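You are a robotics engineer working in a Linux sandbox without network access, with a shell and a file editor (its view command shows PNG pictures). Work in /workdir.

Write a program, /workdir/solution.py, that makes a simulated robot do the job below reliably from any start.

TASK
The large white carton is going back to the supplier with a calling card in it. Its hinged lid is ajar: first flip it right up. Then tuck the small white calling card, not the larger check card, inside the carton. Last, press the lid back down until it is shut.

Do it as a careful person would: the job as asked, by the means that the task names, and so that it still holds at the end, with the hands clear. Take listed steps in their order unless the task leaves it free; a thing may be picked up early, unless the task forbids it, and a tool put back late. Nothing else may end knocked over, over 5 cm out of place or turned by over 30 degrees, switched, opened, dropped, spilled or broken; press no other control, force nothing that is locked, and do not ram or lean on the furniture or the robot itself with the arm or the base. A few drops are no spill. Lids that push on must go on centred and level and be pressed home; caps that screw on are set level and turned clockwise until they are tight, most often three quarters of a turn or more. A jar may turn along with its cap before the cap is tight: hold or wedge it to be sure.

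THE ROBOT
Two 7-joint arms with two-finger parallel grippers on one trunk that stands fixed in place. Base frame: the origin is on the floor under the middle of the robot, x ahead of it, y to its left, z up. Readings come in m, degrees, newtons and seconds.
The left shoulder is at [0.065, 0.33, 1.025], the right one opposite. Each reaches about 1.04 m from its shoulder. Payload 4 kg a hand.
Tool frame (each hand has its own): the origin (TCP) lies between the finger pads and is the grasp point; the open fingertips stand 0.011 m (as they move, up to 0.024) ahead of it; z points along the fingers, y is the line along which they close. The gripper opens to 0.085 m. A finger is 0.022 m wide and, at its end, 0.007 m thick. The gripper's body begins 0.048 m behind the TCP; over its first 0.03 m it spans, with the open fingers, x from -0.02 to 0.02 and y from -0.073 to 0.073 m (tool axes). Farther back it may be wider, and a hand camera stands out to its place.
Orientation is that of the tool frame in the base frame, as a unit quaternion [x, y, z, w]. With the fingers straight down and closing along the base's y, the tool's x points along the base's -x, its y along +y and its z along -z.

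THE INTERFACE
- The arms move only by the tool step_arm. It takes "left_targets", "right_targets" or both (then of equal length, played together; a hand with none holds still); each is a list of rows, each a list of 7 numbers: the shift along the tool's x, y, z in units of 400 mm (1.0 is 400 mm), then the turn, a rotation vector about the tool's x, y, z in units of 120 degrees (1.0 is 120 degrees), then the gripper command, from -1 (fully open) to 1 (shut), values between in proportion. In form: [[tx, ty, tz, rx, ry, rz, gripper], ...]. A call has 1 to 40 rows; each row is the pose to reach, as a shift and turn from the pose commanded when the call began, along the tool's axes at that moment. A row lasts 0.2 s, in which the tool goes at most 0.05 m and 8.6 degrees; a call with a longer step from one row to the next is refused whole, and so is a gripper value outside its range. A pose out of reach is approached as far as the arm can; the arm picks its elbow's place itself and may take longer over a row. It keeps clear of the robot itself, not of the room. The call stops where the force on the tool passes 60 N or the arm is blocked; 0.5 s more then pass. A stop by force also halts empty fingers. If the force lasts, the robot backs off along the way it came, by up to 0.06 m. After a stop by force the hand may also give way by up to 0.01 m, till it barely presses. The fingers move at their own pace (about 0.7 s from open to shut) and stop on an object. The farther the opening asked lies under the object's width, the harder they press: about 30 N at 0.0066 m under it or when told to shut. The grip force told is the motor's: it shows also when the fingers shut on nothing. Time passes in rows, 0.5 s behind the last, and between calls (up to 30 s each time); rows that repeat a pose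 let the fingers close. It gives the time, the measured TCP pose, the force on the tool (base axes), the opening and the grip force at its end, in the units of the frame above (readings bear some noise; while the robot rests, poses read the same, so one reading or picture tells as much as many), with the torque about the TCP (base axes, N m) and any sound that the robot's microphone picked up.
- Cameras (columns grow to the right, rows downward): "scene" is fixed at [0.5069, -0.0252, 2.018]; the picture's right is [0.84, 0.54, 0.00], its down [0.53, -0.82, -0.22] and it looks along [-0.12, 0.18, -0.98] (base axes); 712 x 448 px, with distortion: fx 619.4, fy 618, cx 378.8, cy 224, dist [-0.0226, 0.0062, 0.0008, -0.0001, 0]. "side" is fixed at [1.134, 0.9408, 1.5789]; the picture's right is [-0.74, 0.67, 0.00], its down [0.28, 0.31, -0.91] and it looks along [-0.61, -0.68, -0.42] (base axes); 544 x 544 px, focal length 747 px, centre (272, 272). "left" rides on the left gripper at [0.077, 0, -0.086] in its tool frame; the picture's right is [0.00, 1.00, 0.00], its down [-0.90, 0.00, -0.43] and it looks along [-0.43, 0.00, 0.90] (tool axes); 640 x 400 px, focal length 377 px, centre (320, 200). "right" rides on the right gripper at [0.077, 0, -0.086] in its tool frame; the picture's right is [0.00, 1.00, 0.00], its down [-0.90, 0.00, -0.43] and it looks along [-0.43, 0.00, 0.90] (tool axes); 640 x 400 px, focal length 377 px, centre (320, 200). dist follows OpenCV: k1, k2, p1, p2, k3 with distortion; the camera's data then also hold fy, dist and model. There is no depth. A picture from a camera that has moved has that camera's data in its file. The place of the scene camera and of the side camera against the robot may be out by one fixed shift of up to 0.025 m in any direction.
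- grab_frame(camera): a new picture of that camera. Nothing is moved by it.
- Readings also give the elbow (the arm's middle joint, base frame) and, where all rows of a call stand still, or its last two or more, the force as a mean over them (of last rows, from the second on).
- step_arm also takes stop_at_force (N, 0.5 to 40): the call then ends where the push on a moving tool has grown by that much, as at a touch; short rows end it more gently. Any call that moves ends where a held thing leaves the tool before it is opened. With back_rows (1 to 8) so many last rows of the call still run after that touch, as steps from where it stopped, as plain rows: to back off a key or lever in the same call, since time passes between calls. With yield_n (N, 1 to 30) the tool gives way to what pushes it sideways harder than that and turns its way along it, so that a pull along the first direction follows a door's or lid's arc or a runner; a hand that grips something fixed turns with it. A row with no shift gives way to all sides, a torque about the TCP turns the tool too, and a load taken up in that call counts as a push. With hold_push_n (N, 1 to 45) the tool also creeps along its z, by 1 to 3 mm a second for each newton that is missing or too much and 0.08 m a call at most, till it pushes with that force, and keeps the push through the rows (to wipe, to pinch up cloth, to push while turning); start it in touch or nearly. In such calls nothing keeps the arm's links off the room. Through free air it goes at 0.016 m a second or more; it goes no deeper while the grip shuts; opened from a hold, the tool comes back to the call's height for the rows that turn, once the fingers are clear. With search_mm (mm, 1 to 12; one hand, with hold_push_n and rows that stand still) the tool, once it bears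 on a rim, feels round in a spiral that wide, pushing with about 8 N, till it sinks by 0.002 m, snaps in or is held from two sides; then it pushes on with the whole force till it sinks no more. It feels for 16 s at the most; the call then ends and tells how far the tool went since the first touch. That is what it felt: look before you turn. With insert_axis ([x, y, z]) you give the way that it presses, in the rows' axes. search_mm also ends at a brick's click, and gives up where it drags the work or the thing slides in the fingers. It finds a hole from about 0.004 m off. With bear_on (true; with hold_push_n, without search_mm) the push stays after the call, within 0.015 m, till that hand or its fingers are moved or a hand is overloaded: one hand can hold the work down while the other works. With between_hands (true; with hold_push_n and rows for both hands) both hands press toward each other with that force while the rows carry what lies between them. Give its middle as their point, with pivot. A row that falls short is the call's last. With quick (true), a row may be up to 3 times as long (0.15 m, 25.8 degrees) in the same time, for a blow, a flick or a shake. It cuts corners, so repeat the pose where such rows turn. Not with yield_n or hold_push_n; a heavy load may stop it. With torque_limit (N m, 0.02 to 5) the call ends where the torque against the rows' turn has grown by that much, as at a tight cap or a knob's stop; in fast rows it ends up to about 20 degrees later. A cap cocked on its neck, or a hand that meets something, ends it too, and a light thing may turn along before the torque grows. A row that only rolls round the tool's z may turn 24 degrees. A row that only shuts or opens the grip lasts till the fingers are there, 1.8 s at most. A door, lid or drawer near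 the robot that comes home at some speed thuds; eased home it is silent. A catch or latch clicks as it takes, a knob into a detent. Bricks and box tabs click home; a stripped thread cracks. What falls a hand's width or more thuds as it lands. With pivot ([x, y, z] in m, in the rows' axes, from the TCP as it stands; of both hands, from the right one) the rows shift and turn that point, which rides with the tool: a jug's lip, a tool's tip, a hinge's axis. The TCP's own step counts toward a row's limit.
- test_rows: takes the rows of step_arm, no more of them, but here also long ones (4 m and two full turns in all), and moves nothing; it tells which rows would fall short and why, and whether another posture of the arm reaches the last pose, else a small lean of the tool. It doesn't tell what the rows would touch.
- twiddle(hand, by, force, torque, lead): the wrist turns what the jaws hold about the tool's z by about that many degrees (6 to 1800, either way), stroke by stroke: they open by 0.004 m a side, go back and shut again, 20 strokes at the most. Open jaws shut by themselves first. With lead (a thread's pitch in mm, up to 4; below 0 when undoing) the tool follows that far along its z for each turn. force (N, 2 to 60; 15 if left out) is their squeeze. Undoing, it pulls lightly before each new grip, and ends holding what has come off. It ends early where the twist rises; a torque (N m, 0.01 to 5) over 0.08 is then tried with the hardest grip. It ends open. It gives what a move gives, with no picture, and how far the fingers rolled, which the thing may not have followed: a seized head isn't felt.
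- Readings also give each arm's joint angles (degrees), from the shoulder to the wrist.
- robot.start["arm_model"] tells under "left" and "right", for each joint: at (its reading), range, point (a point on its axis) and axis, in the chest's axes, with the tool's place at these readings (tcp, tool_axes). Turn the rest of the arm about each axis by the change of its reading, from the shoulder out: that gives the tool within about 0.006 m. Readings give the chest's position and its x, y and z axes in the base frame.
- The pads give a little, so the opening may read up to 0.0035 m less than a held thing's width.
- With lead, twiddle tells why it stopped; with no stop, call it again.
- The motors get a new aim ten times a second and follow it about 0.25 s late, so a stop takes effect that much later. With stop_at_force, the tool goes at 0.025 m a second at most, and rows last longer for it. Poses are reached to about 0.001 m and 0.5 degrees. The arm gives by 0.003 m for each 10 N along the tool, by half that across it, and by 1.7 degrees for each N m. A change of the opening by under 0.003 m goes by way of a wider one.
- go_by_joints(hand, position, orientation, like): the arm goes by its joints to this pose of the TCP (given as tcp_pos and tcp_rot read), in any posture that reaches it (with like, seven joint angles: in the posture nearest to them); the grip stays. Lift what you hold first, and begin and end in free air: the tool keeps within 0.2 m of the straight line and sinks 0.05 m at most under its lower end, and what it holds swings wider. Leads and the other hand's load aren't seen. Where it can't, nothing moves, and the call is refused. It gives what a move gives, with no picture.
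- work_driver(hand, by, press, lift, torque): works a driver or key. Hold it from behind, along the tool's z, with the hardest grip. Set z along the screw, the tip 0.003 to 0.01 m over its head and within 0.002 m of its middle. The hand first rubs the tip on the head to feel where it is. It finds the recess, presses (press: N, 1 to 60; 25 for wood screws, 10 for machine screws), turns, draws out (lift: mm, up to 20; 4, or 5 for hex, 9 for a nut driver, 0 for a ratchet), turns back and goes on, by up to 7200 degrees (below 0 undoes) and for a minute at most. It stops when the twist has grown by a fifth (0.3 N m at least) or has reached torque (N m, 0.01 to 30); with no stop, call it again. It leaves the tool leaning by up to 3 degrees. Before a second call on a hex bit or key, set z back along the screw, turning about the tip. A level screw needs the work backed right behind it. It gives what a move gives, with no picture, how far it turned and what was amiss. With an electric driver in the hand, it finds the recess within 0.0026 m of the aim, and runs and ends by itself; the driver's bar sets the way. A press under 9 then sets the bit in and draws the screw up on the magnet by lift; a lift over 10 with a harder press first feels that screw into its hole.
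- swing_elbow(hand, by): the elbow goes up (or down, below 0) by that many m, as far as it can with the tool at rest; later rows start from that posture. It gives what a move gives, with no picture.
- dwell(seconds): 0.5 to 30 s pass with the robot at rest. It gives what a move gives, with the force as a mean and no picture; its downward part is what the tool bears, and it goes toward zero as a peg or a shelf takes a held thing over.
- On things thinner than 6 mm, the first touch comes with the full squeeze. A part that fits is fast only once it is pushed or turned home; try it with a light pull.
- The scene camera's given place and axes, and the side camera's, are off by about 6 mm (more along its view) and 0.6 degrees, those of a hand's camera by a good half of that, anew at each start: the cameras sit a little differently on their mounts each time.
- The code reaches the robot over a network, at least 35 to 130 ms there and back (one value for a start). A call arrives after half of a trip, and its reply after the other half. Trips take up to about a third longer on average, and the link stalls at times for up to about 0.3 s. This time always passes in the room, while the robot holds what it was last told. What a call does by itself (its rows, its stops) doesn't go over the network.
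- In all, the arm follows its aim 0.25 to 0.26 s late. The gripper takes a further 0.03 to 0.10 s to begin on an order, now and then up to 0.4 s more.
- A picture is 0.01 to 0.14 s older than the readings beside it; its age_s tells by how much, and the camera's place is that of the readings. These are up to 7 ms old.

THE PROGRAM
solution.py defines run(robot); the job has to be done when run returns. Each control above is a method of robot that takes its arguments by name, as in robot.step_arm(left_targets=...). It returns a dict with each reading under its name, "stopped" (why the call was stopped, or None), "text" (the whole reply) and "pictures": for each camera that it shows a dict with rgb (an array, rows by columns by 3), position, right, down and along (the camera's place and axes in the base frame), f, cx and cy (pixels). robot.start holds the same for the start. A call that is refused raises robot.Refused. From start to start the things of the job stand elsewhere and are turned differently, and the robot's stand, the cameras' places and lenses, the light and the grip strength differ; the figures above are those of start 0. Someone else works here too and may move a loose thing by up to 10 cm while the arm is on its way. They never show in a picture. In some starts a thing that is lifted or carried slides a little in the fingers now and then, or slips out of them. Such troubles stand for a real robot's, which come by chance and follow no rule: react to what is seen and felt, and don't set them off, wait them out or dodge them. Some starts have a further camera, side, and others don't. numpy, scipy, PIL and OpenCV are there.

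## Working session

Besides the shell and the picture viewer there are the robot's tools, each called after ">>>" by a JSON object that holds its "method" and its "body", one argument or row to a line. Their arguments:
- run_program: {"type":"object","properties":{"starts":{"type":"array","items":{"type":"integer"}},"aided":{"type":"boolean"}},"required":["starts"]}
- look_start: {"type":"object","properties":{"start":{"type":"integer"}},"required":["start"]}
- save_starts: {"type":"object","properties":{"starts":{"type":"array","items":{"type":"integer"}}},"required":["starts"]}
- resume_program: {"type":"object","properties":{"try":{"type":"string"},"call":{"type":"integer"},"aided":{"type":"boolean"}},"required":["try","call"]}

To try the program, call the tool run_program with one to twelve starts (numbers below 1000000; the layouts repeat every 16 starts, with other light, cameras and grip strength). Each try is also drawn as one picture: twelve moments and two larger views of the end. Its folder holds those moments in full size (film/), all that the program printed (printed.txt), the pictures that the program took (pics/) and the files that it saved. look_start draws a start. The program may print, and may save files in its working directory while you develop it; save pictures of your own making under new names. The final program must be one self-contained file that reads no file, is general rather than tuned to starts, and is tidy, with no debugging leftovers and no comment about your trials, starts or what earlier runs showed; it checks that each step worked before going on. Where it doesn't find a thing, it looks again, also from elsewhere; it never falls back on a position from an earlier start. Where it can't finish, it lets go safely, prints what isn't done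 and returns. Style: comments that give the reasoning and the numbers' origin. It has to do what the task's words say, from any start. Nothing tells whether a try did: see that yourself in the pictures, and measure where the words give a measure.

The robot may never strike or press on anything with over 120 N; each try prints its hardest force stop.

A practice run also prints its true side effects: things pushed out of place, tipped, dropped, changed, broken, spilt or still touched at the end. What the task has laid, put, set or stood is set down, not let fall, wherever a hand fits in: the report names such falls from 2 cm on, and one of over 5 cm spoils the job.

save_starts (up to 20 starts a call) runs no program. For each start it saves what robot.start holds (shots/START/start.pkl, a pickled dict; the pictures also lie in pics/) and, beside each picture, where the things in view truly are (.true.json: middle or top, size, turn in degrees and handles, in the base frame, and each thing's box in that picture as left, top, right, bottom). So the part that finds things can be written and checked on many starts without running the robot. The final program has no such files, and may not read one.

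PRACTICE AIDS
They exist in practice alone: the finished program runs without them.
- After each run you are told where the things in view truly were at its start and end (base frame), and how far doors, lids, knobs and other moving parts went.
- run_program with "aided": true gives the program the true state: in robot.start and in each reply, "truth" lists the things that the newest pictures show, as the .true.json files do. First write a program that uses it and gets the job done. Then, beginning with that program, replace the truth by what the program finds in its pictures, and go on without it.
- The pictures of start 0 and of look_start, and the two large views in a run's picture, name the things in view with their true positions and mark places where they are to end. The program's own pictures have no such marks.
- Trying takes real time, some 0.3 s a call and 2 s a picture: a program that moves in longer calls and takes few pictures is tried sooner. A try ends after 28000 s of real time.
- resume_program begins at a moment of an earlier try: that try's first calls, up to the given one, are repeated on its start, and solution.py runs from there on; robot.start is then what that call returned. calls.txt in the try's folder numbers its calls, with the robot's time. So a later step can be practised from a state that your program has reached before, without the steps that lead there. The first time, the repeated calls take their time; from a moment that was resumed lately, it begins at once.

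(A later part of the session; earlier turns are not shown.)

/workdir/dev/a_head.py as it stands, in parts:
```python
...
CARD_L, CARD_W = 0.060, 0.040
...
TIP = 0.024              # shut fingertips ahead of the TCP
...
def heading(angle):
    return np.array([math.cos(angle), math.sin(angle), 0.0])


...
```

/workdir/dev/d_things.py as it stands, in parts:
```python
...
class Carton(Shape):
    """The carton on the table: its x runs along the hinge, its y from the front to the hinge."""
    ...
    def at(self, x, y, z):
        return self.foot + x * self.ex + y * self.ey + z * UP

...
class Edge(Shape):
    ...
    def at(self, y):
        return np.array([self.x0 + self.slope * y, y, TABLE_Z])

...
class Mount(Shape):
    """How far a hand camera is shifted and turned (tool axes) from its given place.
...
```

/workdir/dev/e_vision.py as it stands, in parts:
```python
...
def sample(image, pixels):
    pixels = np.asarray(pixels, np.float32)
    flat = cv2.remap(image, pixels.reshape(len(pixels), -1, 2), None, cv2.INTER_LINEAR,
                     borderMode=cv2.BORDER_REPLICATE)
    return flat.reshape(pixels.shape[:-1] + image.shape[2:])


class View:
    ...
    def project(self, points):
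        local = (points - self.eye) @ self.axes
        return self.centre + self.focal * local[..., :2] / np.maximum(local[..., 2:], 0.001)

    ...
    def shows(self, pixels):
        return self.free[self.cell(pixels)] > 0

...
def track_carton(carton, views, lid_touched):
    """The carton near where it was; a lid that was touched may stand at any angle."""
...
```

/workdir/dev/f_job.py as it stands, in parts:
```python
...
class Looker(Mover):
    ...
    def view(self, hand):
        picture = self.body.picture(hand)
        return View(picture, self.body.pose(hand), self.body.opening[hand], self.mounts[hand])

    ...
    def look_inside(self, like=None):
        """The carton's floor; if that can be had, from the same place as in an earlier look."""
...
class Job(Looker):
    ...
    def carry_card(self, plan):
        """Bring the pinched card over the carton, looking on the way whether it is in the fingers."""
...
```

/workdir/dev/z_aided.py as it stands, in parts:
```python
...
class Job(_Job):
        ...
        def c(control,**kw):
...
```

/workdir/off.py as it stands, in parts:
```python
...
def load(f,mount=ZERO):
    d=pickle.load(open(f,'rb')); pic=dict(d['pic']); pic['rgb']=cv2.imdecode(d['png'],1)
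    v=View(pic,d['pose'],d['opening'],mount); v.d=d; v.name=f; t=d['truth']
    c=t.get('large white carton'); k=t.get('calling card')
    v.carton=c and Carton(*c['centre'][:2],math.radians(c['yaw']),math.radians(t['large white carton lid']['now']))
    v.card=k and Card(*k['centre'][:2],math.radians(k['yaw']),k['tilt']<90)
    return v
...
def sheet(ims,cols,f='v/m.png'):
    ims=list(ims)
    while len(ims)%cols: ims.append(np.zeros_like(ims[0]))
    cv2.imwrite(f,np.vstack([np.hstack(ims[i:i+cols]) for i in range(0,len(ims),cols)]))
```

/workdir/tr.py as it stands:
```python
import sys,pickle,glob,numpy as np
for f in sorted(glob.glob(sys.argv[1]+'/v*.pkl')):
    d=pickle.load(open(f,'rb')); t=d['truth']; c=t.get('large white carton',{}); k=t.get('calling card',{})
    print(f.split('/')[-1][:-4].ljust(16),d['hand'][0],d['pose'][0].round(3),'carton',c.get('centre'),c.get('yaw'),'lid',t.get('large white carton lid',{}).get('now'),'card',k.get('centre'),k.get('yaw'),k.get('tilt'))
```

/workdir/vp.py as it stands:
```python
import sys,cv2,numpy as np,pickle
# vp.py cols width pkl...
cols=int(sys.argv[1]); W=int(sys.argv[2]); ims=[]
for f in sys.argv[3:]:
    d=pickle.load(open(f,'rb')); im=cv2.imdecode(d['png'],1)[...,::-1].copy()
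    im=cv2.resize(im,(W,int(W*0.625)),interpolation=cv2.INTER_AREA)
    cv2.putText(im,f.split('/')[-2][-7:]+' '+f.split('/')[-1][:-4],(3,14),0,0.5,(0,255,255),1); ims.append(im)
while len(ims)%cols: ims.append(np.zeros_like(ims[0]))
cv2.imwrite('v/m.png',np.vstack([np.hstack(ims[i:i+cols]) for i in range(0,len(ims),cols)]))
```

>>> {"method": "run_program", "body": {
  "starts": [48,65,67,68,69,70,71,72,73,74,75,76],
  "aided": true
}}

```text
start 48: the program ran to its end; ended at 364 s after 162 calls; force stops 0; side effects: none; picture: runs/024_start48/film.png
truly, at the start (base frame, m): large white carton lid middle [0.508, 0.348, 1.059], turned to 19.1 degrees (shut 0.0, open 150.0); calling card middle [0.5, -0.021, 0.93], turned 156.0 degrees; large white carton middle [0.507, 0.349, 0.985], turned -136.0 degrees; suction cup middle [0.48, 0.312, 0.953], turned 180.0 degrees; suction cup middle [0.507, 0.349, 0.953], turned 180.0 degrees; pass tray middle [0.694, -0.26, 0.955], turned -90.0 degrees; top right drawer middle [0.579, -0.345, 0.798], slid to 0.0 (shut 0.0, open 0.38); suction cup middle [0.534, 0.386, 0.953], turned 180.0 degrees; round dummy cheese middle [0.704, -0.215, 0.954], turned -90.0 degrees; reject tray middle [0.694, -0.5, 0.955], turned -90.0 degrees; ash grey dummy cheese middle [0.664, -0.085, 0.947], turned -90.0 degrees
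truly, at the end (base frame, m): large white carton lid middle [0.507, 0.352, 1.042], turned to -0.0 degrees (shut 0.0, open 150.0); calling card middle [0.473, 0.305, 0.953], turned -33.0 degrees; large white carton middle [0.509, 0.35, 0.985], turned -136.0 degrees
truly, parts that move: large white carton lid turns from 0 (shut) to 150 (open) degrees: 19.1 at the start, -0 to 148.6 on the way, -0 at the end; top right drawer slides from 0 (shut) to 380 (open) mm: 0 at the start, 0 to 0 on the way, 0 at the end; second right drawer slides from 0 (shut) to 380 (open) mm: 0 at the start, 0 to 0 on the way, 0 at the end; gauge power key slides from 0 (shut) to 2 (open) mm: -0 at the start, -0 to -0 on the way, -0 at the end; inspection lamp key slides from 0 (shut) to 2 (open) mm: -0 at the start, -0 to -0 on the way, -0 at the end; bench scale tare button slides from 0 (shut) to 2 (open) mm: -0 at the start, -0 to -0 on the way, -0 at the end
While trying to tuck the card in: the card has slipped from the fingers.
While trying to tuck the card in: TEST DROP.
Done: the card is in the carton and its lid is shut.

start 65: the program ran to its end; ended at 262 s after 122 calls; force stops 0; side effects: none; picture: runs/024_start65/film.png
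truly, at the start (base frame, m): large white carton lid middle [0.601, 0.162, 1.059], turned to 19.1 degrees (shut 0.0, open 150.0); calling card middle [0.688, -0.189, 0.93], turned 160.0 degrees; large white carton middle [0.601, 0.163, 0.985], turned -153.0 degrees; suction cup middle [0.601, 0.163, 0.953], turned 163.0 degrees; suction cup middle [0.637, 0.191, 0.953], turned 163.0 degrees
truly, at the end (base frame, m): large white carton lid middle [0.601, 0.164, 1.042], turned to -0.0 degrees (shut 0.0, open 150.0); calling card middle [0.624, 0.154, 0.956], turned -178.0 degrees
truly, parts that move: large white carton lid turns from 0 (shut) to 150 (open) degrees: 19.1 at the start, -0 to 146.1 on the way, -0 at the end
While trying to flip the lid right up: the carton is not where it was.
Done: the card is in the carton and its lid is shut.

start 67: the program ran to its end; ended at 283 s after 135 calls; force stops 0; side effects: none; picture: runs/024_start67/film.png
truly, at the start (base frame, m): large white carton lid middle [0.507, 0.175, 1.059], turned to 19.1 degrees (shut 0.0, open 150.0); calling card middle [0.48, -0.129, 0.93], turned 19.0 degrees; large white carton top [0.507, 0.174, 0.934], turned -1.0 degrees; suction cup middle [0.462, 0.167, 0.953], turned -45.0 degrees; large white carton middle [0.507, 0.174, 0.985], turned -1.0 degrees; suction cup middle [0.507, 0.174, 0.953], turned -45.0 degrees; suction cup middle [0.552, 0.181, 0.953], turned -45.0 degrees; ash grey dummy cheese middle [0.68, -0.135, 0.947], turned -90.0 degrees
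truly, at the end (base frame, m): large white carton lid middle [0.51, 0.175, 1.042], turned to -0.0 degrees (shut 0.0, open 150.0); calling card middle [0.52, 0.178, 0.962], turned -3.0 degrees; suction cup middle [0.465, 0.171, 0.953], turned -47.0 degrees; large white carton middle [0.51, 0.177, 0.985], turned -3.0 degrees
truly, parts that move: large white carton lid turns from 0 (shut) to 150 (open) degrees: 19.1 at the start, -0 to 144 on the way, -0 at the end; top right drawer slides from 0 (shut) to 380 (open) mm: 0 at the start, 0 to 0 on the way, 0 at the end; second right drawer slides from 0 (shut) to 380 (open) mm: 0 at the start, 0 to 0 on the way, 0 at the end
While trying to flip the lid right up: the carton is not where it was.
Done: the card is in the carton and its lid is shut.

start 68: the program ran to its end; ended at 273 s after 128 calls; force stops 0; side effects: none; picture: runs/024_start68/film.png
truly, at the start (base frame, m): large white carton lid middle [0.6, 0.107, 1.059], turned to 19.1 degrees (shut 0.0, open 150.0); calling card middle [0.506, -0.137, 0.93], turned -62.0 degrees; large white carton middle [0.599, 0.108, 0.985], turned -120.0 degrees
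truly, at the end (base frame, m): large white carton lid middle [0.598, 0.109, 1.042], turned to -0.0 degrees (shut 0.0, open 150.0); calling card middle [0.624, 0.113, 0.955], turned 33.0 degrees
truly, parts that move: large white carton lid turns from 0 (shut) to 150 (open) degrees: 19.1 at the start, -0 to 146.8 on the way, -0 at the end; gauge power key slides from 0 (shut) to 2 (open) mm: -0 at the start, -0 to -0 on the way, -0 at the end; top right drawer slides from 0 (shut) to 380 (open) mm: 0 at the start, 0 to 0 on the way, 0 at the end; second right drawer slides from 0 (shut) to 380 (open) mm: 0 at the start, 0 to 0 on the way, 0 at the end
While trying to tuck the card in: the carton is not where it was.
Done: the card is in the carton and its lid is shut.

start 69: the program ran to its end; ended at 249 s after 124 calls; force stops 0; side effects: none; picture: runs/024_start69/film.png
truly, at the start (base frame, m): large white carton lid middle [0.498, 0.07, 1.059], turned to 19.1 degrees (shut 0.0, open 150.0); calling card middle [0.561, -0.306, 0.93], turned 63.0 degrees; large white carton middle [0.497, 0.07, 0.985], turned -84.0 degrees; suction cup middle [0.497, 0.07, 0.953], turned -128.0 degrees; suction cup middle [0.51, 0.026, 0.953], turned -128.0 degrees; tall white dummy cheese middle [0.651, 0.24, 0.959], turned -90.0 degrees; ash grey dummy cheese middle [0.661, -0.185, 0.947], turned -90.0 degrees; round dummy cheese middle [0.676, 0.09, 0.963], turned -90.0 degrees
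truly, at the end (base frame, m): large white carton lid middle [0.495, 0.072, 1.042], turned to -0.0 degrees (shut 0.0, open 150.0); calling card middle [0.499, 0.062, 0.961], turned -84.0 degrees
truly, parts that move: large white carton lid turns from 0 (shut) to 150 (open) degrees: 19.1 at the start, -0 to 149.6 on the way, -0 at the end; top right drawer slides from 0 (shut) to 380 (open) mm: 0 at the start, 0 to 0 on the way, 0 at the end; second right drawer slides from 0 (shut) to 380 (open) mm: 0 at the start, 0 to 0 on the way, 0 at the end; bench scale tare button slides from 0 (shut) to 2 (open) mm: -0 at the start, -0 to -0 on the way, -0 at the end
While trying to tuck the card in: the carton is not where it was.
Done: the card is in the carton and its lid is shut.

start 70: the program ran to its end; ended at 299 s after 143 calls; force stops 0; side effects: none; picture: runs/024_start70/film.png
truly, at the start (base frame, m): large white carton lid middle [0.534, 0.233, 1.059], turned to 19.1 degrees (shut 0.0, open 150.0); calling card middle [0.587, -0.291, 0.93], turned 167.0 degrees; large white carton top [0.534, 0.232, 0.934], turned -30.0 degrees; suction cup middle [0.491, 0.248, 0.953], turned -74.0 degrees; large white carton middle [0.534, 0.232, 0.985], turned -30.0 degrees; suction cup middle [0.534, 0.232, 0.953], turned -74.0 degrees; suction cup middle [0.577, 0.216, 0.953], turned -74.0 degrees
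truly, at the end (base frame, m): large white carton lid middle [0.539, 0.228, 1.042], turned to -0.0 degrees (shut 0.0, open 150.0); calling card middle [0.55, 0.226, 0.961], turned 150.0 degrees; large white carton middle [0.54, 0.229, 0.985], turned -30.0 degrees
truly, parts that move: large white carton lid turns from 0 (shut) to 150 (open) degrees: 19.1 at the start, -0 to 146.9 on the way, -0 at the end; top right drawer slides from 0 (shut) to 380 (open) mm: 0 at the start, 0 to 0 on the way, 0 at the end; second right drawer slides from 0 (shut) to 380 (open) mm: 0 at the start, 0 to 0 on the way, 0 at the end; top left drawer slides from 0 (shut) to 380 (open) mm: 0 at the start, 0 to 0 on the way, 0 at the end
While trying to tuck the card in: the card is not where it was.
While trying to press the lid shut: the carton is not where it was.
While trying to press the lid shut: the lid is not shut.
Done: the card is in the carton and its lid is shut.

start 71: the program ran to its end; ended at 231 s after 112 calls; force stops 0; side effects: none; picture: runs/024_start71/film.png
truly, at the start (base frame, m): large white carton lid middle [0.515, 0.134, 1.059], turned to 19.1 degrees (shut 0.0, open 150.0); calling card middle [0.596, -0.194, 0.93], turned -112.0 degrees; large white carton middle [0.516, 0.135, 0.985], turned 135.0 degrees
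truly, at the end (base frame, m): large white carton lid middle [0.518, 0.133, 1.042], turned to -0.0 degrees (shut 0.0, open 150.0); calling card middle [0.524, 0.125, 0.962], turned 138.0 degrees
truly, parts that move: large white carton lid turns from 0 (shut) to 150 (open) degrees: 19.1 at the start, -0 to 146 on the way, -0 at the end; top right drawer slides from 0 (shut) to 380 (open) mm: 0 at the start, 0 to 0 on the way, 0 at the end; second right drawer slides from 0 (shut) to 380 (open) mm: 0 at the start, 0 to 0 on the way, 0 at the end
While trying to press the lid shut: the carton is not where it was.
Done: the card is in the carton and its lid is shut.

start 72: the program ran to its end; ended at 290 s after 145 calls; force stops 0; side effects: none; picture: runs/024_start72/film.png
truly, at the start (base frame, m): large white carton lid middle [0.538, -0.084, 1.059], turned to 19.1 degrees (shut 0.0, open 150.0); calling card middle [0.566, -0.296, 0.93], turned -103.0 degrees; large white carton top [0.537, -0.083, 0.934], turned -124.0 degrees; large white carton middle [0.537, -0.083, 0.985], turned -124.0 degrees; suction cup middle [0.537, -0.083, 0.953], turned -168.0 degrees; suction cup middle [0.556, -0.041, 0.953], turned -168.0 degrees; round dummy cheese middle [0.698, 0.14, 0.963], turned -90.0 degrees
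truly, at the end (base frame, m): large white carton lid middle [0.542, -0.082, 1.042], turned to -0.0 degrees (shut 0.0, open 150.0); calling card middle [0.553, -0.1, 0.96], turned -111.0 degrees
truly, parts that move: large white carton lid turns from 0 (shut) to 150 (open) degrees: 19.1 at the start, -0 to 143.5 on the way, -0 at the end; top right drawer slides from 0 (shut) to 380 (open) mm: 0 at the start, 0 to 0 on the way, 0 at the end; second right drawer slides from 0 (shut) to 380 (open) mm: 0 at the start, 0 to 0 on the way, 0 at the end
While trying to tuck the card in: the fingers came up empty.
Done: the card is in the carton and its lid is shut.

start 73: the program ran to its end; ended at 293 s after 139 calls; force stops 0; side effects: none; picture: runs/024_start73/film.png
truly, at the start (base frame, m): large white carton lid middle [0.524, 0.302, 1.059], turned to 19.1 degrees (shut 0.0, open 150.0); calling card middle [0.557, 0.109, 0.93], turned -179.0 degrees; large white carton middle [0.525, 0.302, 0.985], turned 86.0 degrees; top right drawer middle [0.579, -0.345, 0.798], slid to 0.0 (shut 0.0, open 0.38); pass tray middle [0.716, -0.26, 0.955], turned -90.0 degrees; round dummy cheese middle [0.726, -0.215, 0.954], turned -90.0 degrees; reject tray middle [0.716, -0.5, 0.955], turned -90.0 degrees; ash grey dummy cheese middle [0.686, -0.085, 0.947], turned -90.0 degrees
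truly, at the end (base frame, m): large white carton lid middle [0.431, 0.309, 1.07], turned to 147.6 degrees (shut 0.0, open 150.0); calling card middle [0.448, 0.05, 0.93], turned -180.0 degrees; large white carton top [0.525, 0.302, 0.934], turned 86.0 degrees; suction cup middle [0.52, 0.348, 0.953], turned 42.0 degrees; large white carton middle [0.525, 0.302, 0.985], turned 86.0 degrees; suction cup middle [0.525, 0.302, 0.953], turned 42.0 degrees; suction cup middle [0.53, 0.257, 0.953], turned 42.0 degrees
truly, parts that move: large white carton lid turns from 0 (shut) to 150 (open) degrees: 19.1 at the start, 19.1 to 147.6 on the way, 147.6 at the end; top right drawer slides from 0 (shut) to 380 (open) mm: 0 at the start, 0 to 0 on the way, 0 at the end; gauge power key slides from 0 (shut) to 2 (open) mm: -0 at the start, -0 to -0 on the way, -0 at the end; second right drawer slides from 0 (shut) to 380 (open) mm: 0 at the start, 0 to 0 on the way, 0 at the end
While trying to tuck the card in: TEST never.
While trying to tuck the card in: TEST never.
While trying to tuck the card in: TEST never.
While trying to tuck the card in: TEST never.
While trying to tuck the card in: TEST never.
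While trying to tuck the card in: TEST never.
While trying to tuck the card in: TEST never.
While trying to tuck the card in: TEST never.
While trying to tuck the card in: TEST never.
While trying to tuck the card in: TEST never.
Not done: tuck the card in; press the lid shut.

start 74: the program ran to its end; ended at 242 s after 115 calls; force stops 0; side effects: none; picture: runs/024_start74/film.png
truly, at the start (base frame, m): large white carton lid middle [0.557, 0.171, 1.059], turned to 19.1 degrees (shut 0.0, open 150.0); calling card middle [0.63, -0.053, 0.93], turned 2.0 degrees; suction cup middle [0.526, 0.136, 0.953], turned -7.0 degrees; large white carton middle [0.557, 0.17, 0.985], turned 37.0 degrees; suction cup middle [0.557, 0.17, 0.953], turned -7.0 degrees
truly, at the end (base frame, m): large white carton lid middle [0.557, 0.167, 1.042], turned to -0.0 degrees (shut 0.0, open 150.0); calling card middle [0.449, -0.179, 0.93], turned -1.0 degrees
truly, parts that move: large white carton lid turns from 0 (shut) to 150 (open) degrees: 19.1 at the start, -0 to 148.1 on the way, -0 at the end; top right drawer slides from 0 (shut) to 380 (open) mm: 0 at the start, 0 to 0 on the way, 0 at the end
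While trying to tuck the card in: TEST once.
Done: the card is in the carton and its lid is shut.

start 75: the program ran to its end; ended at 314 s after 162 calls; force stops 0; side effects: none; picture: runs/024_start75/film.png
truly, at the start (base frame, m): large white carton lid middle [0.639, 0.091, 1.059], turned to 19.1 degrees (shut 0.0, open 150.0); calling card middle [0.551, -0.113, 0.93], turned 127.0 degrees; large white carton middle [0.638, 0.091, 0.985], turned -76.0 degrees
truly, at the end (base frame, m): large white carton lid middle [0.637, 0.09, 1.042], turned to -0.0 degrees (shut 0.0, open 150.0); calling card middle [0.656, 0.084, 0.96], turned 118.0 degrees
truly, parts that move: large white carton lid turns from 0 (shut) to 150 (open) degrees: 19.1 at the start, -0 to 147.6 on the way, -0 at the end; gauge power key slides from 0 (shut) to 2 (open) mm: -0 at the start, -0 to -0 on the way, -0 at the end
While trying to tuck the card in: TEST DROP.
Done: the card is in the carton and its lid is shut.

start 76: the program ran to its end; ended at 246 s after 120 calls; force stops 0; side effects: none; picture: runs/024_start76/film.png
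truly, at the start (base frame, m): large white carton lid middle [0.467, 0.029, 1.059], turned to 19.1 degrees (shut 0.0, open 150.0); calling card middle [0.495, -0.174, 0.93], turned 10.0 degrees; large white carton top [0.466, 0.029, 0.934], turned -105.0 degrees; large white carton middle [0.466, 0.029, 0.985], turned -105.0 degrees; suction cup middle [0.47, 0.074, 0.953], turned -149.0 degrees; suction cup middle [0.466, 0.029, 0.953], turned -149.0 degrees; suction cup middle [0.462, -0.017, 0.953], turned -149.0 degrees; round dummy cheese middle [0.688, 0.14, 0.963], turned -90.0 degrees
truly, at the end (base frame, m): large white carton lid middle [0.464, 0.029, 1.042], turned to -0.0 degrees (shut 0.0, open 150.0); calling card middle [0.472, -0.069, 0.96], turned -78.0 degrees
truly, parts that move: large white carton lid turns from 0 (shut) to 150 (open) degrees: 19.1 at the start, -0 to 146.8 on the way, -0 at the end; top right drawer slides from 0 (shut) to 380 (open) mm: 0 at the start, 0 to 0 on the way, 0 at the end; second right drawer slides from 0 (shut) to 380 (open) mm: 0 at the start, 0 to 0 on the way, 0 at the end
While trying to tuck the card in: TEST DROP.
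Done: the card is in the carton and its lid is shut.
```

```bash
cd /workdir; grep -n -A22 "overhanging end" runs/024_start74/log.txt | cut -c1-190; echo; grep -A22 "TEST DROP" runs/024_start76/log.txt | cut -c1-190; grep -H " inside " runs/024*/log.txt; python tr.py runs/024_start74 | tail -16; python vp.py 4 440 runs/024_start74/v0{09,15,16,17,18,19,20,21}*.pkl runs/024_start76/v0{08,09,16,17,18,19,20,21}*.pkl
```

```text
24:[143 v12] begin the card's overhanging end left merit 5.8 cost 10.3 [ 89.  51. -10. 106.  88.  99. -67.] [-0.12 -0.   -1.   -0.14  0.   -1.57  0.02] 15s
25-  feel True 5.6 of 20.0
26-[156 v15] carton ('err', array([-1. ,  0.1,  0.3,  0.1]), 'lid', 147.3) [  0.97 268.  ]
27-[160 v16] carton ('err', array([ 0.6,  0.8,  0.6, -0.5]), 'lid', 146.7) [   0.99 1232.  ]
28-[160 v16] HITCH TEST once
29-[162 v16] begin into the carton left merit 16.9 cost 1.6 [ -1.  32. -47.  56.  31.  98.  17.] [-0.14  0.   -1.57] 3s
30-[162 v17] carton ('err', array([ 1.6,  1.6,  1.5, -2.6]), 'lid', 144.6) [   0.89 1172.  ]
31-  feel False 53.1 of 53.0
32-[180 v17] begin a place to look into the carton from left merit 40.8 cost -20.0 [ -6.  15. -43.  75.  22.  80. -36.] ('left', 1, 0) 5s
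33-[180 v18] carton ('err', array([-0.8,  0.3,  0.3, -0.4]), 'lid', 147.7) [   1. 1036.]
34-[180 v18] inside 39 0.051 True 0.0012
35-[180 v18] == tuck the card in True real 286s
36-[193 v18] begin the lid right merit 19.2 cost 0.0 [ 53.  12. -31. 112. -93. -42. -16.] [-1.    0.    0.52 -1.    0.  ] 20s
37-[193 v19] carton ('err', array([-1.9, -0.6,  0.1, -0.4]), 'lid', 147.7) [  1. 848.]
38-[195 v20] carton ('err', array([-1.9, -0.7,  0.1,  0.1]), 'lid', 148.2) [   1. 1064.]
39-[206 v21] carton ('err', array([ 0.1,  1.5,  0.5, -0.9]), 'lid', 20.3) [   1. 1396.]
40-[218 v21] begin the lid's top left merit 16.6 cost 3.8 [ 19.  18.  -0.  63.   0.  84. -57.] [-0.08 -0.25  0.    0.  ] 14s
41-[219 v22] carton ('err', array([-0.3,  0.9,  0.5, -2. ]), 'lid', 19.2) [  1. 832.]
42-  feel True 6.3 of 16.0
43-[237 v22] begin a place to look from right merit 14.4 cost 6.1 [ 17.   4.   0. 112. -71.  38.  19.] ('right', 8, 0) 11s
44-[237 v23] carton ('err', array([1. , 1.6, 0.3, 0. ]), 'lid', 0.0) [   0.99 1056.  ]
45-[237 v23] == press the lid shut True real 374s
46-[237 v23] == draw the left hand clear True real 374s

[160 v15] HITCH TEST DROP
[164 v15] begin a place to look from left merit 20.9 cost 0.0 [  3.  29. -53.  67.  11.  80.  40.] ('left', 0, 270) 5s
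[164 v16] card <genexpr> None
[169 v16] begin a place to look from left merit 20.7 cost 0.0 [-53.  50. -99.  97.   9.  56.  54.] ('left', 0, 270) 7s
[169 v17] card <genexpr> None
[180 v17] begin a place to look from right merit 21.0 cost 0.0 [-22.   3.  -0. 108. -49.  78.  72.] ('right', 0, 45) 17s
[180 v18] card <genexpr> None
[183 v18] begin a place to look from right merit 21.1 cost 0.0 [-20. -32. -31. 117. -33.  57.  93.] ('right', 0, 90) 4s
[183 v19] card <genexpr> None
POSTURE [11. -0.  0. 85.  8. 89.  2.] [ -1.7   0.5 -12.2  84.2   8.   88.9   1.7]
[194 v19] begin a place to look into the carton from left merit 40.2 cost -20.0 [ 50.  10.  -0.  79.  16.  78. -52.] ('left', 1, 0) 17s
[194 v20] carton ('err', array([ 1.3, -0. , -0.7,  3.2]), 'lid', 150.0) [  1. 940.]
[194 v20] inside 2 0.037 True 0.0021
[194 v20] == tuck the card in True real 322s
[206 v20] begin the lid right merit 19.2 cost 0.0 [ -60.   58. -100.   98.   17.   45.  138.] [1.   0.   0.52 1.   0.  ] 20s
[206 v21] carton ('err', array([ 0.6,  1. , -0.4,  3.2]), 'lid', 150.0) [  0.97 856.  ]
[208 v22] carton ('err', array([ 0.1,  1.2, -0.3,  3.2]), 'lid', 150.0) [   0.94 1092.  ]
[219 v23] carton ('err', array([-0.2,  0.1, -0.3,  0. ]), 'lid', 21.0) [   0.98 1436.  ]
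[230 v23] begin the lid's top left merit 16.9 cost 3.8 [ 38.  11.  -0.  72.   0.  82. -67.] [-0.16 -0.21  0.    2.36] 18s
[230 v24] carton ('err', array([ 1.3,  0.8, -0.1, -4. ]), 'lid', 17.0) [  0.98 844.  ]
  feel True 6.8 of 16.0
[242 v24] begin a place to look from left merit 14.7 cost 6.1 [ 27. -25.   6. 116. -16.  49. -95.] ('left', 8, 90) 4s
[242 v25] carton ('err', array([-0.4,  0.5,  0.3,  0. ]), 'lid', 0.0) [   1. 1260.]
runs/024_start48/log.txt:[309 v28] inside 354 0.03 True 0.0003
runs/024_start65/log.txt:[208 v20] inside 895 0.042 True 0.0023
runs/024_start67/log.txt:[215 v23] inside 302 0.05 True 0.0027
runs/024_start68/log.txt:[203 v19] inside 226 0.06 True 0.003
runs/024_start69/log.txt:[200 v19] inside 505 0.043 True 0.0012
runs/024_start70/log.txt:[205 v21] inside 326 0.039 True 0.004
runs/024_start71/log.txt:[173 v17] inside 273 0.028 True 0.0012
runs/024_start72/log.txt:[235 v25] inside 253 0.058 True 0.0006
runs/024_start74/log.txt:[180 v18] inside 39 0.051 True 0.0012
runs/024_start75/log.txt:[251 v27] inside 297 0.033 True 0.0026
runs/024_start76/log.txt:[194 v20] inside 2 0.037 True 0.0021
v008_look_inside l [0.515 0.165 1.156] carton [0.557, 0.17, 0.985] 37.0 lid 147.2 card [0.63, -0.053, 0.93] 2.0 0
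v009_see_card    r [ 0.644 -0.051  1.014] carton [0.557, 0.17, 0.985] 37.0 lid 147.2 card [0.63, -0.053, 0.93] 2.0 0
v010_see_card    r [ 0.453 -0.119  1.014] carton [0.557, 0.17, 0.985] 37.0 lid 147.2 card [0.443, -0.119, 0.93] -1.0 0
v011_see_card    r [ 0.455 -0.119  1.014] carton [0.557, 0.17, 0.985] 37.0 lid 147.2 card [0.443, -0.119, 0.93] -1.0 0
v012_see_card    r [ 0.421 -0.121  1.017] carton [0.557, 0.17, 0.985] 37.0 lid 147.2 card [0.409, -0.121, 0.93] 0.0 0
v013_pinch_card  l [ 0.327 -0.12   1.001] carton [0.557, 0.17, 0.985] 37.0 lid 147.2 card [0.409, -0.121, 0.93] 0.0 0
v014_carry_card  l [ 0.438 -0.119  1.001] carton [0.557, 0.17, 0.985] 37.0 lid 147.2 card [0.449, -0.179, 0.93] -1.0 0
v015_carry_card  l [ 0.475 -0.035  1.134] carton [0.557, 0.17, 0.985] 37.0 lid 147.2 card [0.449, -0.179, 0.93] -1.0 0
v016_carry_card  l [0.56  0.176 1.154] carton [0.557, 0.17, 0.985] 37.0 lid 147.2 card [0.449, -0.179, 0.93] -1.0 0
v017_tuck_card   l [0.564 0.175 1.134] carton [0.557, 0.17, 0.985] 37.0 lid 147.2 card [0.449, -0.179, 0.93] -1.0 0
v018_look_inside l [0.517 0.166 1.155] carton [0.556, 0.169, 0.985] 37.0 lid 148.1 card [0.449, -0.179, 0.93] -1.0 0
v019_turn_lid    r [0.342 0.168 1.114] carton [0.556, 0.169, 0.985] 37.0 lid 148.1 card [0.449, -0.179, 0.93] -1.0 0
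v020_turn_lid    r [0.374 0.191 1.056] carton [0.556, 0.169, 0.985] 37.0 lid 148.1 card [0.449, -0.179, 0.93] -1.0 0
v021_turn_lid    r [0.424 0.06  1.159] carton [0.556, 0.169, 0.985] 37.0 lid 21.2 card [0.449, -0.179, 0.93] -1.0 0
v022_press_lid   l [0.555 0.159 1.174] carton [0.556, 0.169, 0.985] 37.0 lid 21.2 card [0.449, -0.179, 0.93] -1.0 0
v023_look_at_carton r [ 0.487 -0.008  1.146] carton [0.556, 0.169, 0.985] 37.0 lid -0.0 card [0.449, -0.179, 0.93] -1.0 0
```

View /workdir/v/m.png

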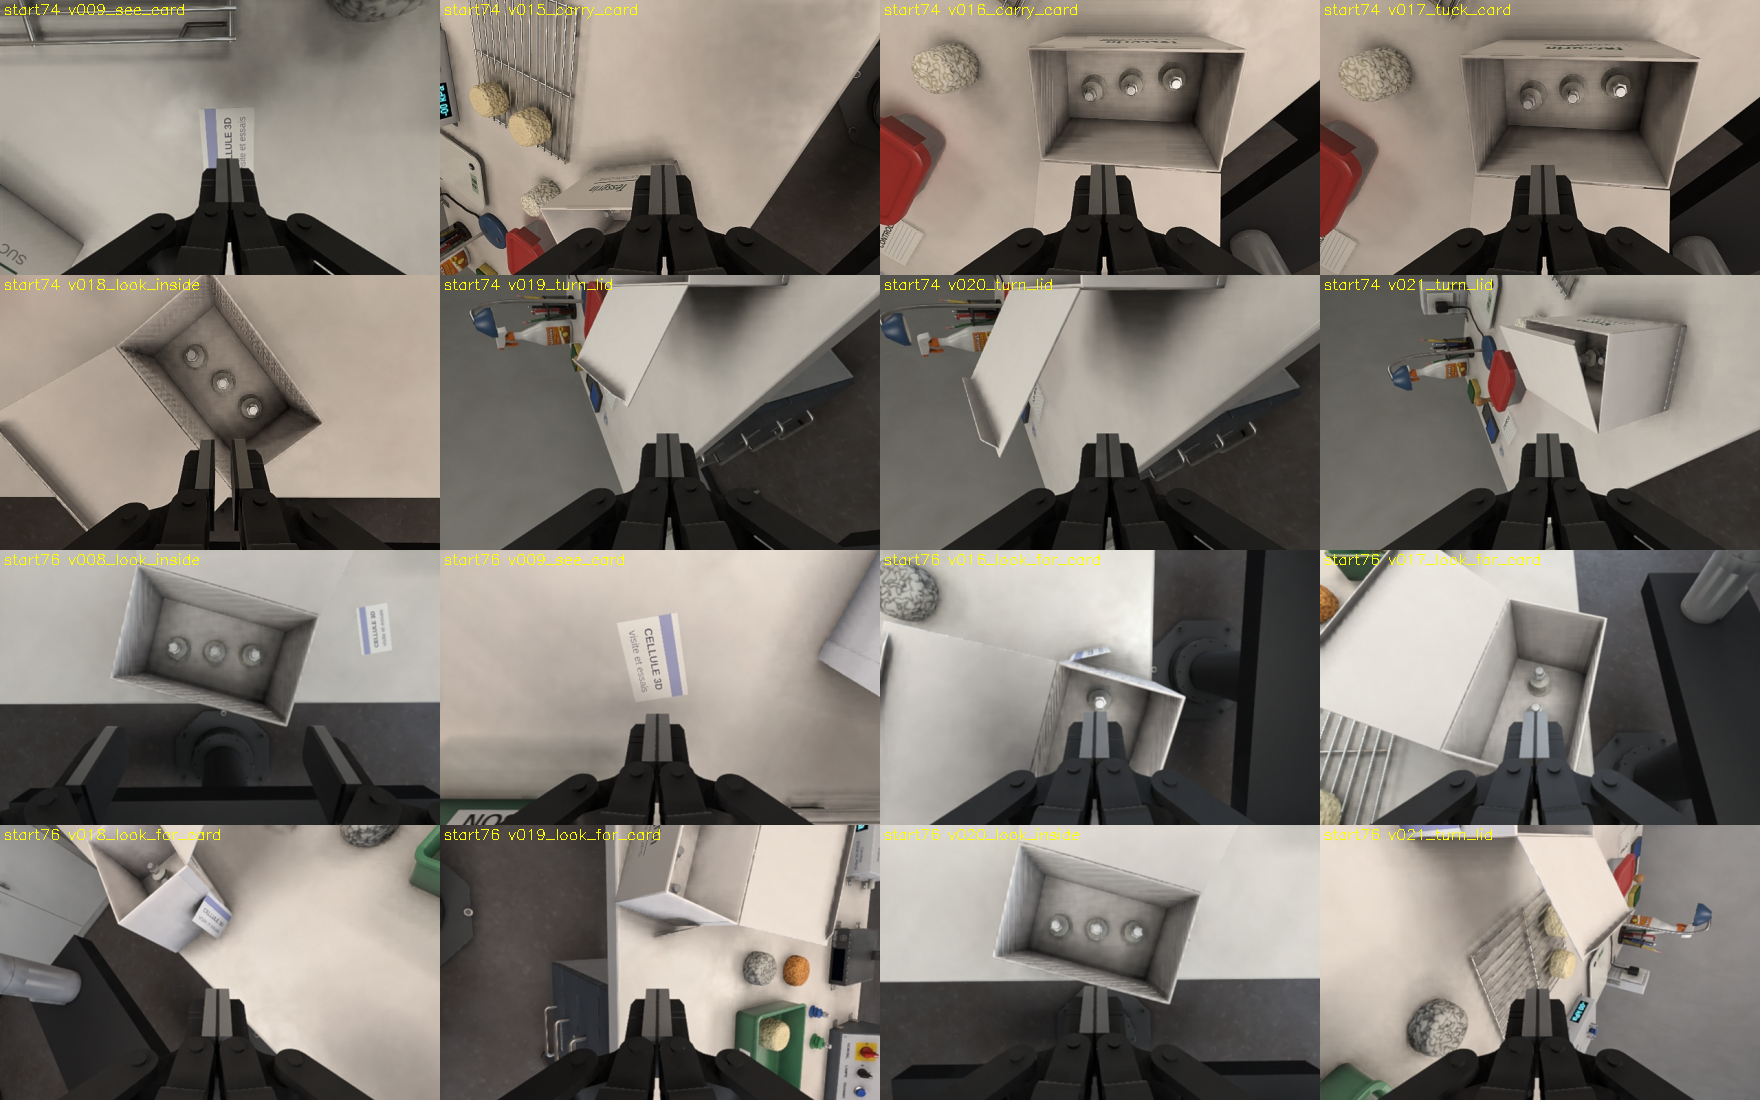

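```bash
cd /workdir; cat > t17.py <<'E'
from off import *
def held(view):
    position, axes = view.pose
    zs = np.linspace(TIP + 0.007, TIP + 0.03, 24); best=(-9,)
    for y, slant in itertools.product(np.arange(-0.0016, 0.0017, 0.0002), np.arange(-0.06, 0.061, 0.01)):
        line = np.column_stack([np.full(len(zs), CARD_W / 2), y + slant * (zs - TIP), zs])
        pixels = view.project(position + line @ axes.T)
        left, middle, right = sample(view.tone, pixels + np.array([[[-3, 0]], [[0, 0]], [[3, 0]]]))
        ridge = np.maximum(middle - np.maximum(left, right), np.minimum(left, right) - middle)
        best=max(best,(round(float(np.percentile(ridge, 40)),3),round(float(1000*y),1),round(float(slant),2)))
    return best
ims=[]
for r in sorted(glob.glob('runs/019*_start*')+glob.glob('runs/02*_start*')):
    row=[]
    for f in sorted(glob.glob(r+'/v*carry_card.pkl')):
        d=pickle.load(open(f,'rb')); v=load(f,Mount(*d['mount'])); k=d['truth']['calling card']
        h=k['centre'][2]>0.95; b=held(v); row.append(f"{f[-19:-15]}{'H' if h else '-'}{b[0]:.3f}")
        if (not h and b[0]>0.015) or (h and b[0]<0.03):
            im=cv2.resize(np.uint8(v.rgb[120:260,270:370,::-1]),None,fx=2,fy=2,interpolation=cv2.INTER_CUBIC); cv2.putText(im,f[5:8]+f[14:16]+' '+row[-1],(3,14),0,0.45,(0,0,255),1); ims.append(im)
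    print(r[5:],*row)
sheet(ims[:32],8)
E
python t17.py; grep -l "slipped" runs/0[12]*/printed.txt | wc -l; for f in $(grep -l "slipped" runs/0[12]*/printed.txt); do d=$(dirname $f); echo $d $(grep -c slipped $f) $(grep -B2 "SLIP the card" $d/log.txt | cut -c1-30 | tr '\n' '|'); done
```

```text
019_start11 v014H0.458 v015H0.002 v016H0.032
019_start12 v015H0.559 v016H0.032 v017H0.160
019_start13 v016H0.349 v017H0.057 v018H0.037
019_start9 v016H0.335 v017H0.164 v018H0.411
020_start0 v015H0.681 v016H0.141 v017H0.098
020_start1 v014H0.395 v015H0.137 v016H0.495
020_start10 v014H0.325 v015H0.054 v016H0.422
020_start14 v014H0.307 v015-0.001 v022H0.086 v023H0.090 v024H0.148
020_start15 v016H0.153 v017H0.015 v018H0.301
020_start2 v017H0.367 v018H0.053 v019H0.173
020_start4 v014H0.979 v015H0.037 v016H0.096
020_start5 v014H0.264 v015H0.114 v016H0.225
020_start6 v014H0.149 v015H0.048 v016H0.228
020_start7 v014H0.667 v015H0.050 v016H0.184
020_start8 v016H0.603 v017H0.100 v018H0.169
021_start17 v015H0.181 v016H0.127 v017H0.454
021_start19 v017H0.363 v018H0.153 v026H0.353 v027H0.201 v028H0.412
021_start22 v015H0.627 v016H0.062 v017H0.289
021_start23 v021H0.182 v022H0.064 v023H0.222
021_start26 v015H0.601 v016H0.009 v017H0.431
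021_start30 v015H0.554 v016H0.046 v017H0.269
021_start32 v016H0.175 v017H0.145 v018H0.094
021_start34 v018H0.064 v019H0.093 v020H0.336
022_start24 v017H0.348 v018H0.227 v019H0.409
022_start25
022_start27 v017H0.388 v018H0.032 v019H0.344
022_start28 v017H0.439 v018H0.157 v019H0.114
022_start29 v022H0.385 v023H0.080 v024H0.107
022_start38 v016H0.493 v017H0.051 v018H0.444
023_start25 v021H0.423 v022H0.191 v023H0.715
023_start33 v014-0.008 v015-0.001 v024H0.314 v025H0.086 v026H0.394
023_start35 v014H0.130 v021H0.802 v022H0.192 v029H0.234 v030H0.261 v031H0.567
023_start36 v014H0.551 v015H0.037 v024H0.484 v025H0.060 v026H0.206
023_start37 v014H0.458 v015H0.089 v024H0.885 v025H0.070 v026H0.018
023_start48 v015H0.249 v016H0.263
023_start50 v018H0.419 v019H0.112 v026H0.767 v027H0.278 v028H0.085
023_start54 v016H0.324 v017H0.116 v026H0.034 v027H0.032 v028H0.302
024_start48 v015H0.210 v022H0.238 v023H0.290
024_start65 v017H0.134 v018H0.058 v019H0.106
024_start67 v020H0.475 v021H0.052 v022H0.324
024_start68 v014H0.186 v015H0.198
024_start69 v014H0.387 v015H0.048
024_start70 v018H0.408 v019H0.193 v020H0.385
024_start71 v014H0.471 v015H0.108 v016H0.086
024_start72 v016--0.002 v017--0.003 v018-0.003 v022H0.485 v023H0.121 v024H0.161
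024_start73 v018H0.125 v019H0.092 v020H0.491
024_start74 v014-0.166 v015--0.000 v016-0.001
024_start75 v014H0.024 v015H0.053 v024H0.076 v025H0.040 v026H0.047
024_start76 v014H0.412 v015H0.151
5
runs/020_start14 1 feel True 7.5 of 20.0|[146 v15] carton ('err', array|REFUSED/SLIP the card has slip|
runs/021_start19 1 feel True 7.5 of 20.0|[163 v18] carton ('err', array|REFUSED/SLIP the card has slip|
runs/023_start35 1 [133 v12] begin the card's ove| feel True 8.5 of 20.0|REFUSED/SLIP the card has slip|
runs/023_start50 1 feel True 6.9 of 20.0|[186 v19] carton ('err', array|REFUSED/SLIP the card has slip|
runs/024_start48 1 [154 v13] begin the card's ove| feel True 6.3 of 20.0|REFUSED/SLIP the card has slip|
```

View /workdir/v/m.png

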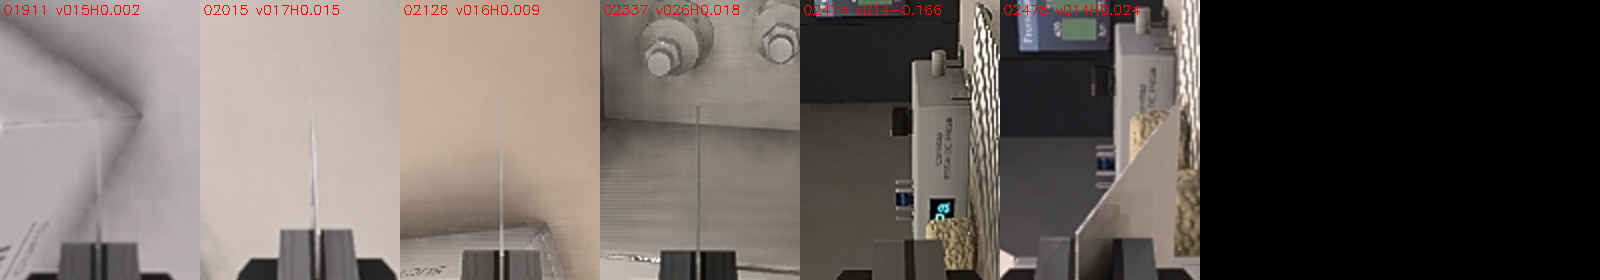

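```bash
cd /workdir; cat > t14.py <<'E'
from off import *
def ld(f):
    d=pickle.load(open(f,'rb')); v=load(f,Mount(*d['mount'])); c=track_carton(Carton(*d['carton']),[v],False)
    k=d['truth']['calling card']; loc=c.axes@(k['centre']-c.foot)
    xs, ys = np.meshgrid(np.arange(-0.065, 0.065, 0.001), np.arange(-0.036, 0.036, 0.001))
    px=v.project(c.at(xs[..., None], ys[..., None], 0.025))
    return dict(f=f,axes=v.axes,opening=v.opening,tone=sample(v.tone,px),shown=v.shows(px),state='flat' if abs(loc[0])<0.08 and abs(loc[1])<0.05 and loc[2]<0.01 else 'in' if abs(loc[0])<0.08 and abs(loc[1])<0.05 else 'out')
out=[]
for r in sorted(glob.glob('runs/02*_start*')):
    fs=sorted(glob.glob(r+'/v*look_inside.pkl'))
    if len(fs)>1: out.append([ld(f) for f in fs[:8]])
pickle.dump(out,open('inside2.pkl','wb'))
E
python t14.py; cat > t18.py <<'E'
from off import *
out=pickle.load(open('inside2.pkl','rb'))
def line(d,gap,n):
    d=cv2.GaussianBlur(d,(0,0),1); best=0
    grid=np.stack(np.meshgrid(np.arange(d.shape[1]),np.arange(d.shape[0])),-1)
    for a in np.radians(np.arange(0,360,5)):
        along,across=heading(a)[:2],heading(a+math.pi/2)[:2]
        step=sample(d,grid+gap*across)-sample(d,grid-gap*across)
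        s=np.min([cv2.remap(step,np.float32(grid+k*along),None,cv2.INTER_LINEAR) for k in np.arange(-n,n+1,2)],0)
        best=max(best,s.max())
    return round(float(best),3)
for L in out:
    for x in L[1:]:
        ang=np.degrees(Rotation.from_matrix(L[0]['axes'].T@x['axes']).magnitude())
        if x['state']!='in': print(x['f'][5:21],x['state'],round(ang),L[0]['opening'],x['opening'],[line((x['tone']-L[0]['tone']),g,n) for g,n in ((2,14),(2,20),(3,14),(3,20))])
E
python t18.py
```

```text
021_start17/v013 out 0 0.085 0.085 [0.042, 0.031, 0.055, 0.032]
021_start19/v015 out 0 0.085 0.085 [0.03, 0.015, 0.024, 0.017]
021_start19/v024 out 45 0.085 0.0 [0.051, 0.03, 0.07, 0.039]
021_start22/v013 out 0 0.0 0.0 [0.02, 0.016, 0.024, 0.015]
021_start23/v019 out 0 0.0 0.0 [0.025, 0.011, 0.033, 0.012]
021_start26/v013 out 0 0.0 0.0 [0.043, 0.02, 0.048, 0.024]
021_start30/v013 out 0 0.0 0.0 [0.036, 0.01, 0.047, 0.012]
021_start32/v014 out 0 0.085 0.085 [0.034, 0.019, 0.039, 0.019]
021_start34/v016 out 45 0.085 0.0 [0.042, 0.025, 0.062, 0.042]
023_start48/v021 flat 0 0.085 0.0 [0.077, 0.076, 0.07, 0.066]
023_start48/v048 flat 0 0.085 0.0 [0.044, 0.043, 0.034, 0.021]
023_start48/v057 flat 0 0.085 0.0 [0.075, 0.039, 0.054, 0.029]
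023_start48/v086 flat 45 0.085 0.0 [0.085, 0.05, 0.131, 0.076]
023_start48/v115 flat 45 0.085 0.0 [0.082, 0.059, 0.133, 0.091]
024_start74/v018 out 0 0.0 0.008 [0.038, 0.02, 0.044, 0.034]
024_start76/v020 out 0 0.085 0.0 [0.047, 0.029, 0.05, 0.04]
```

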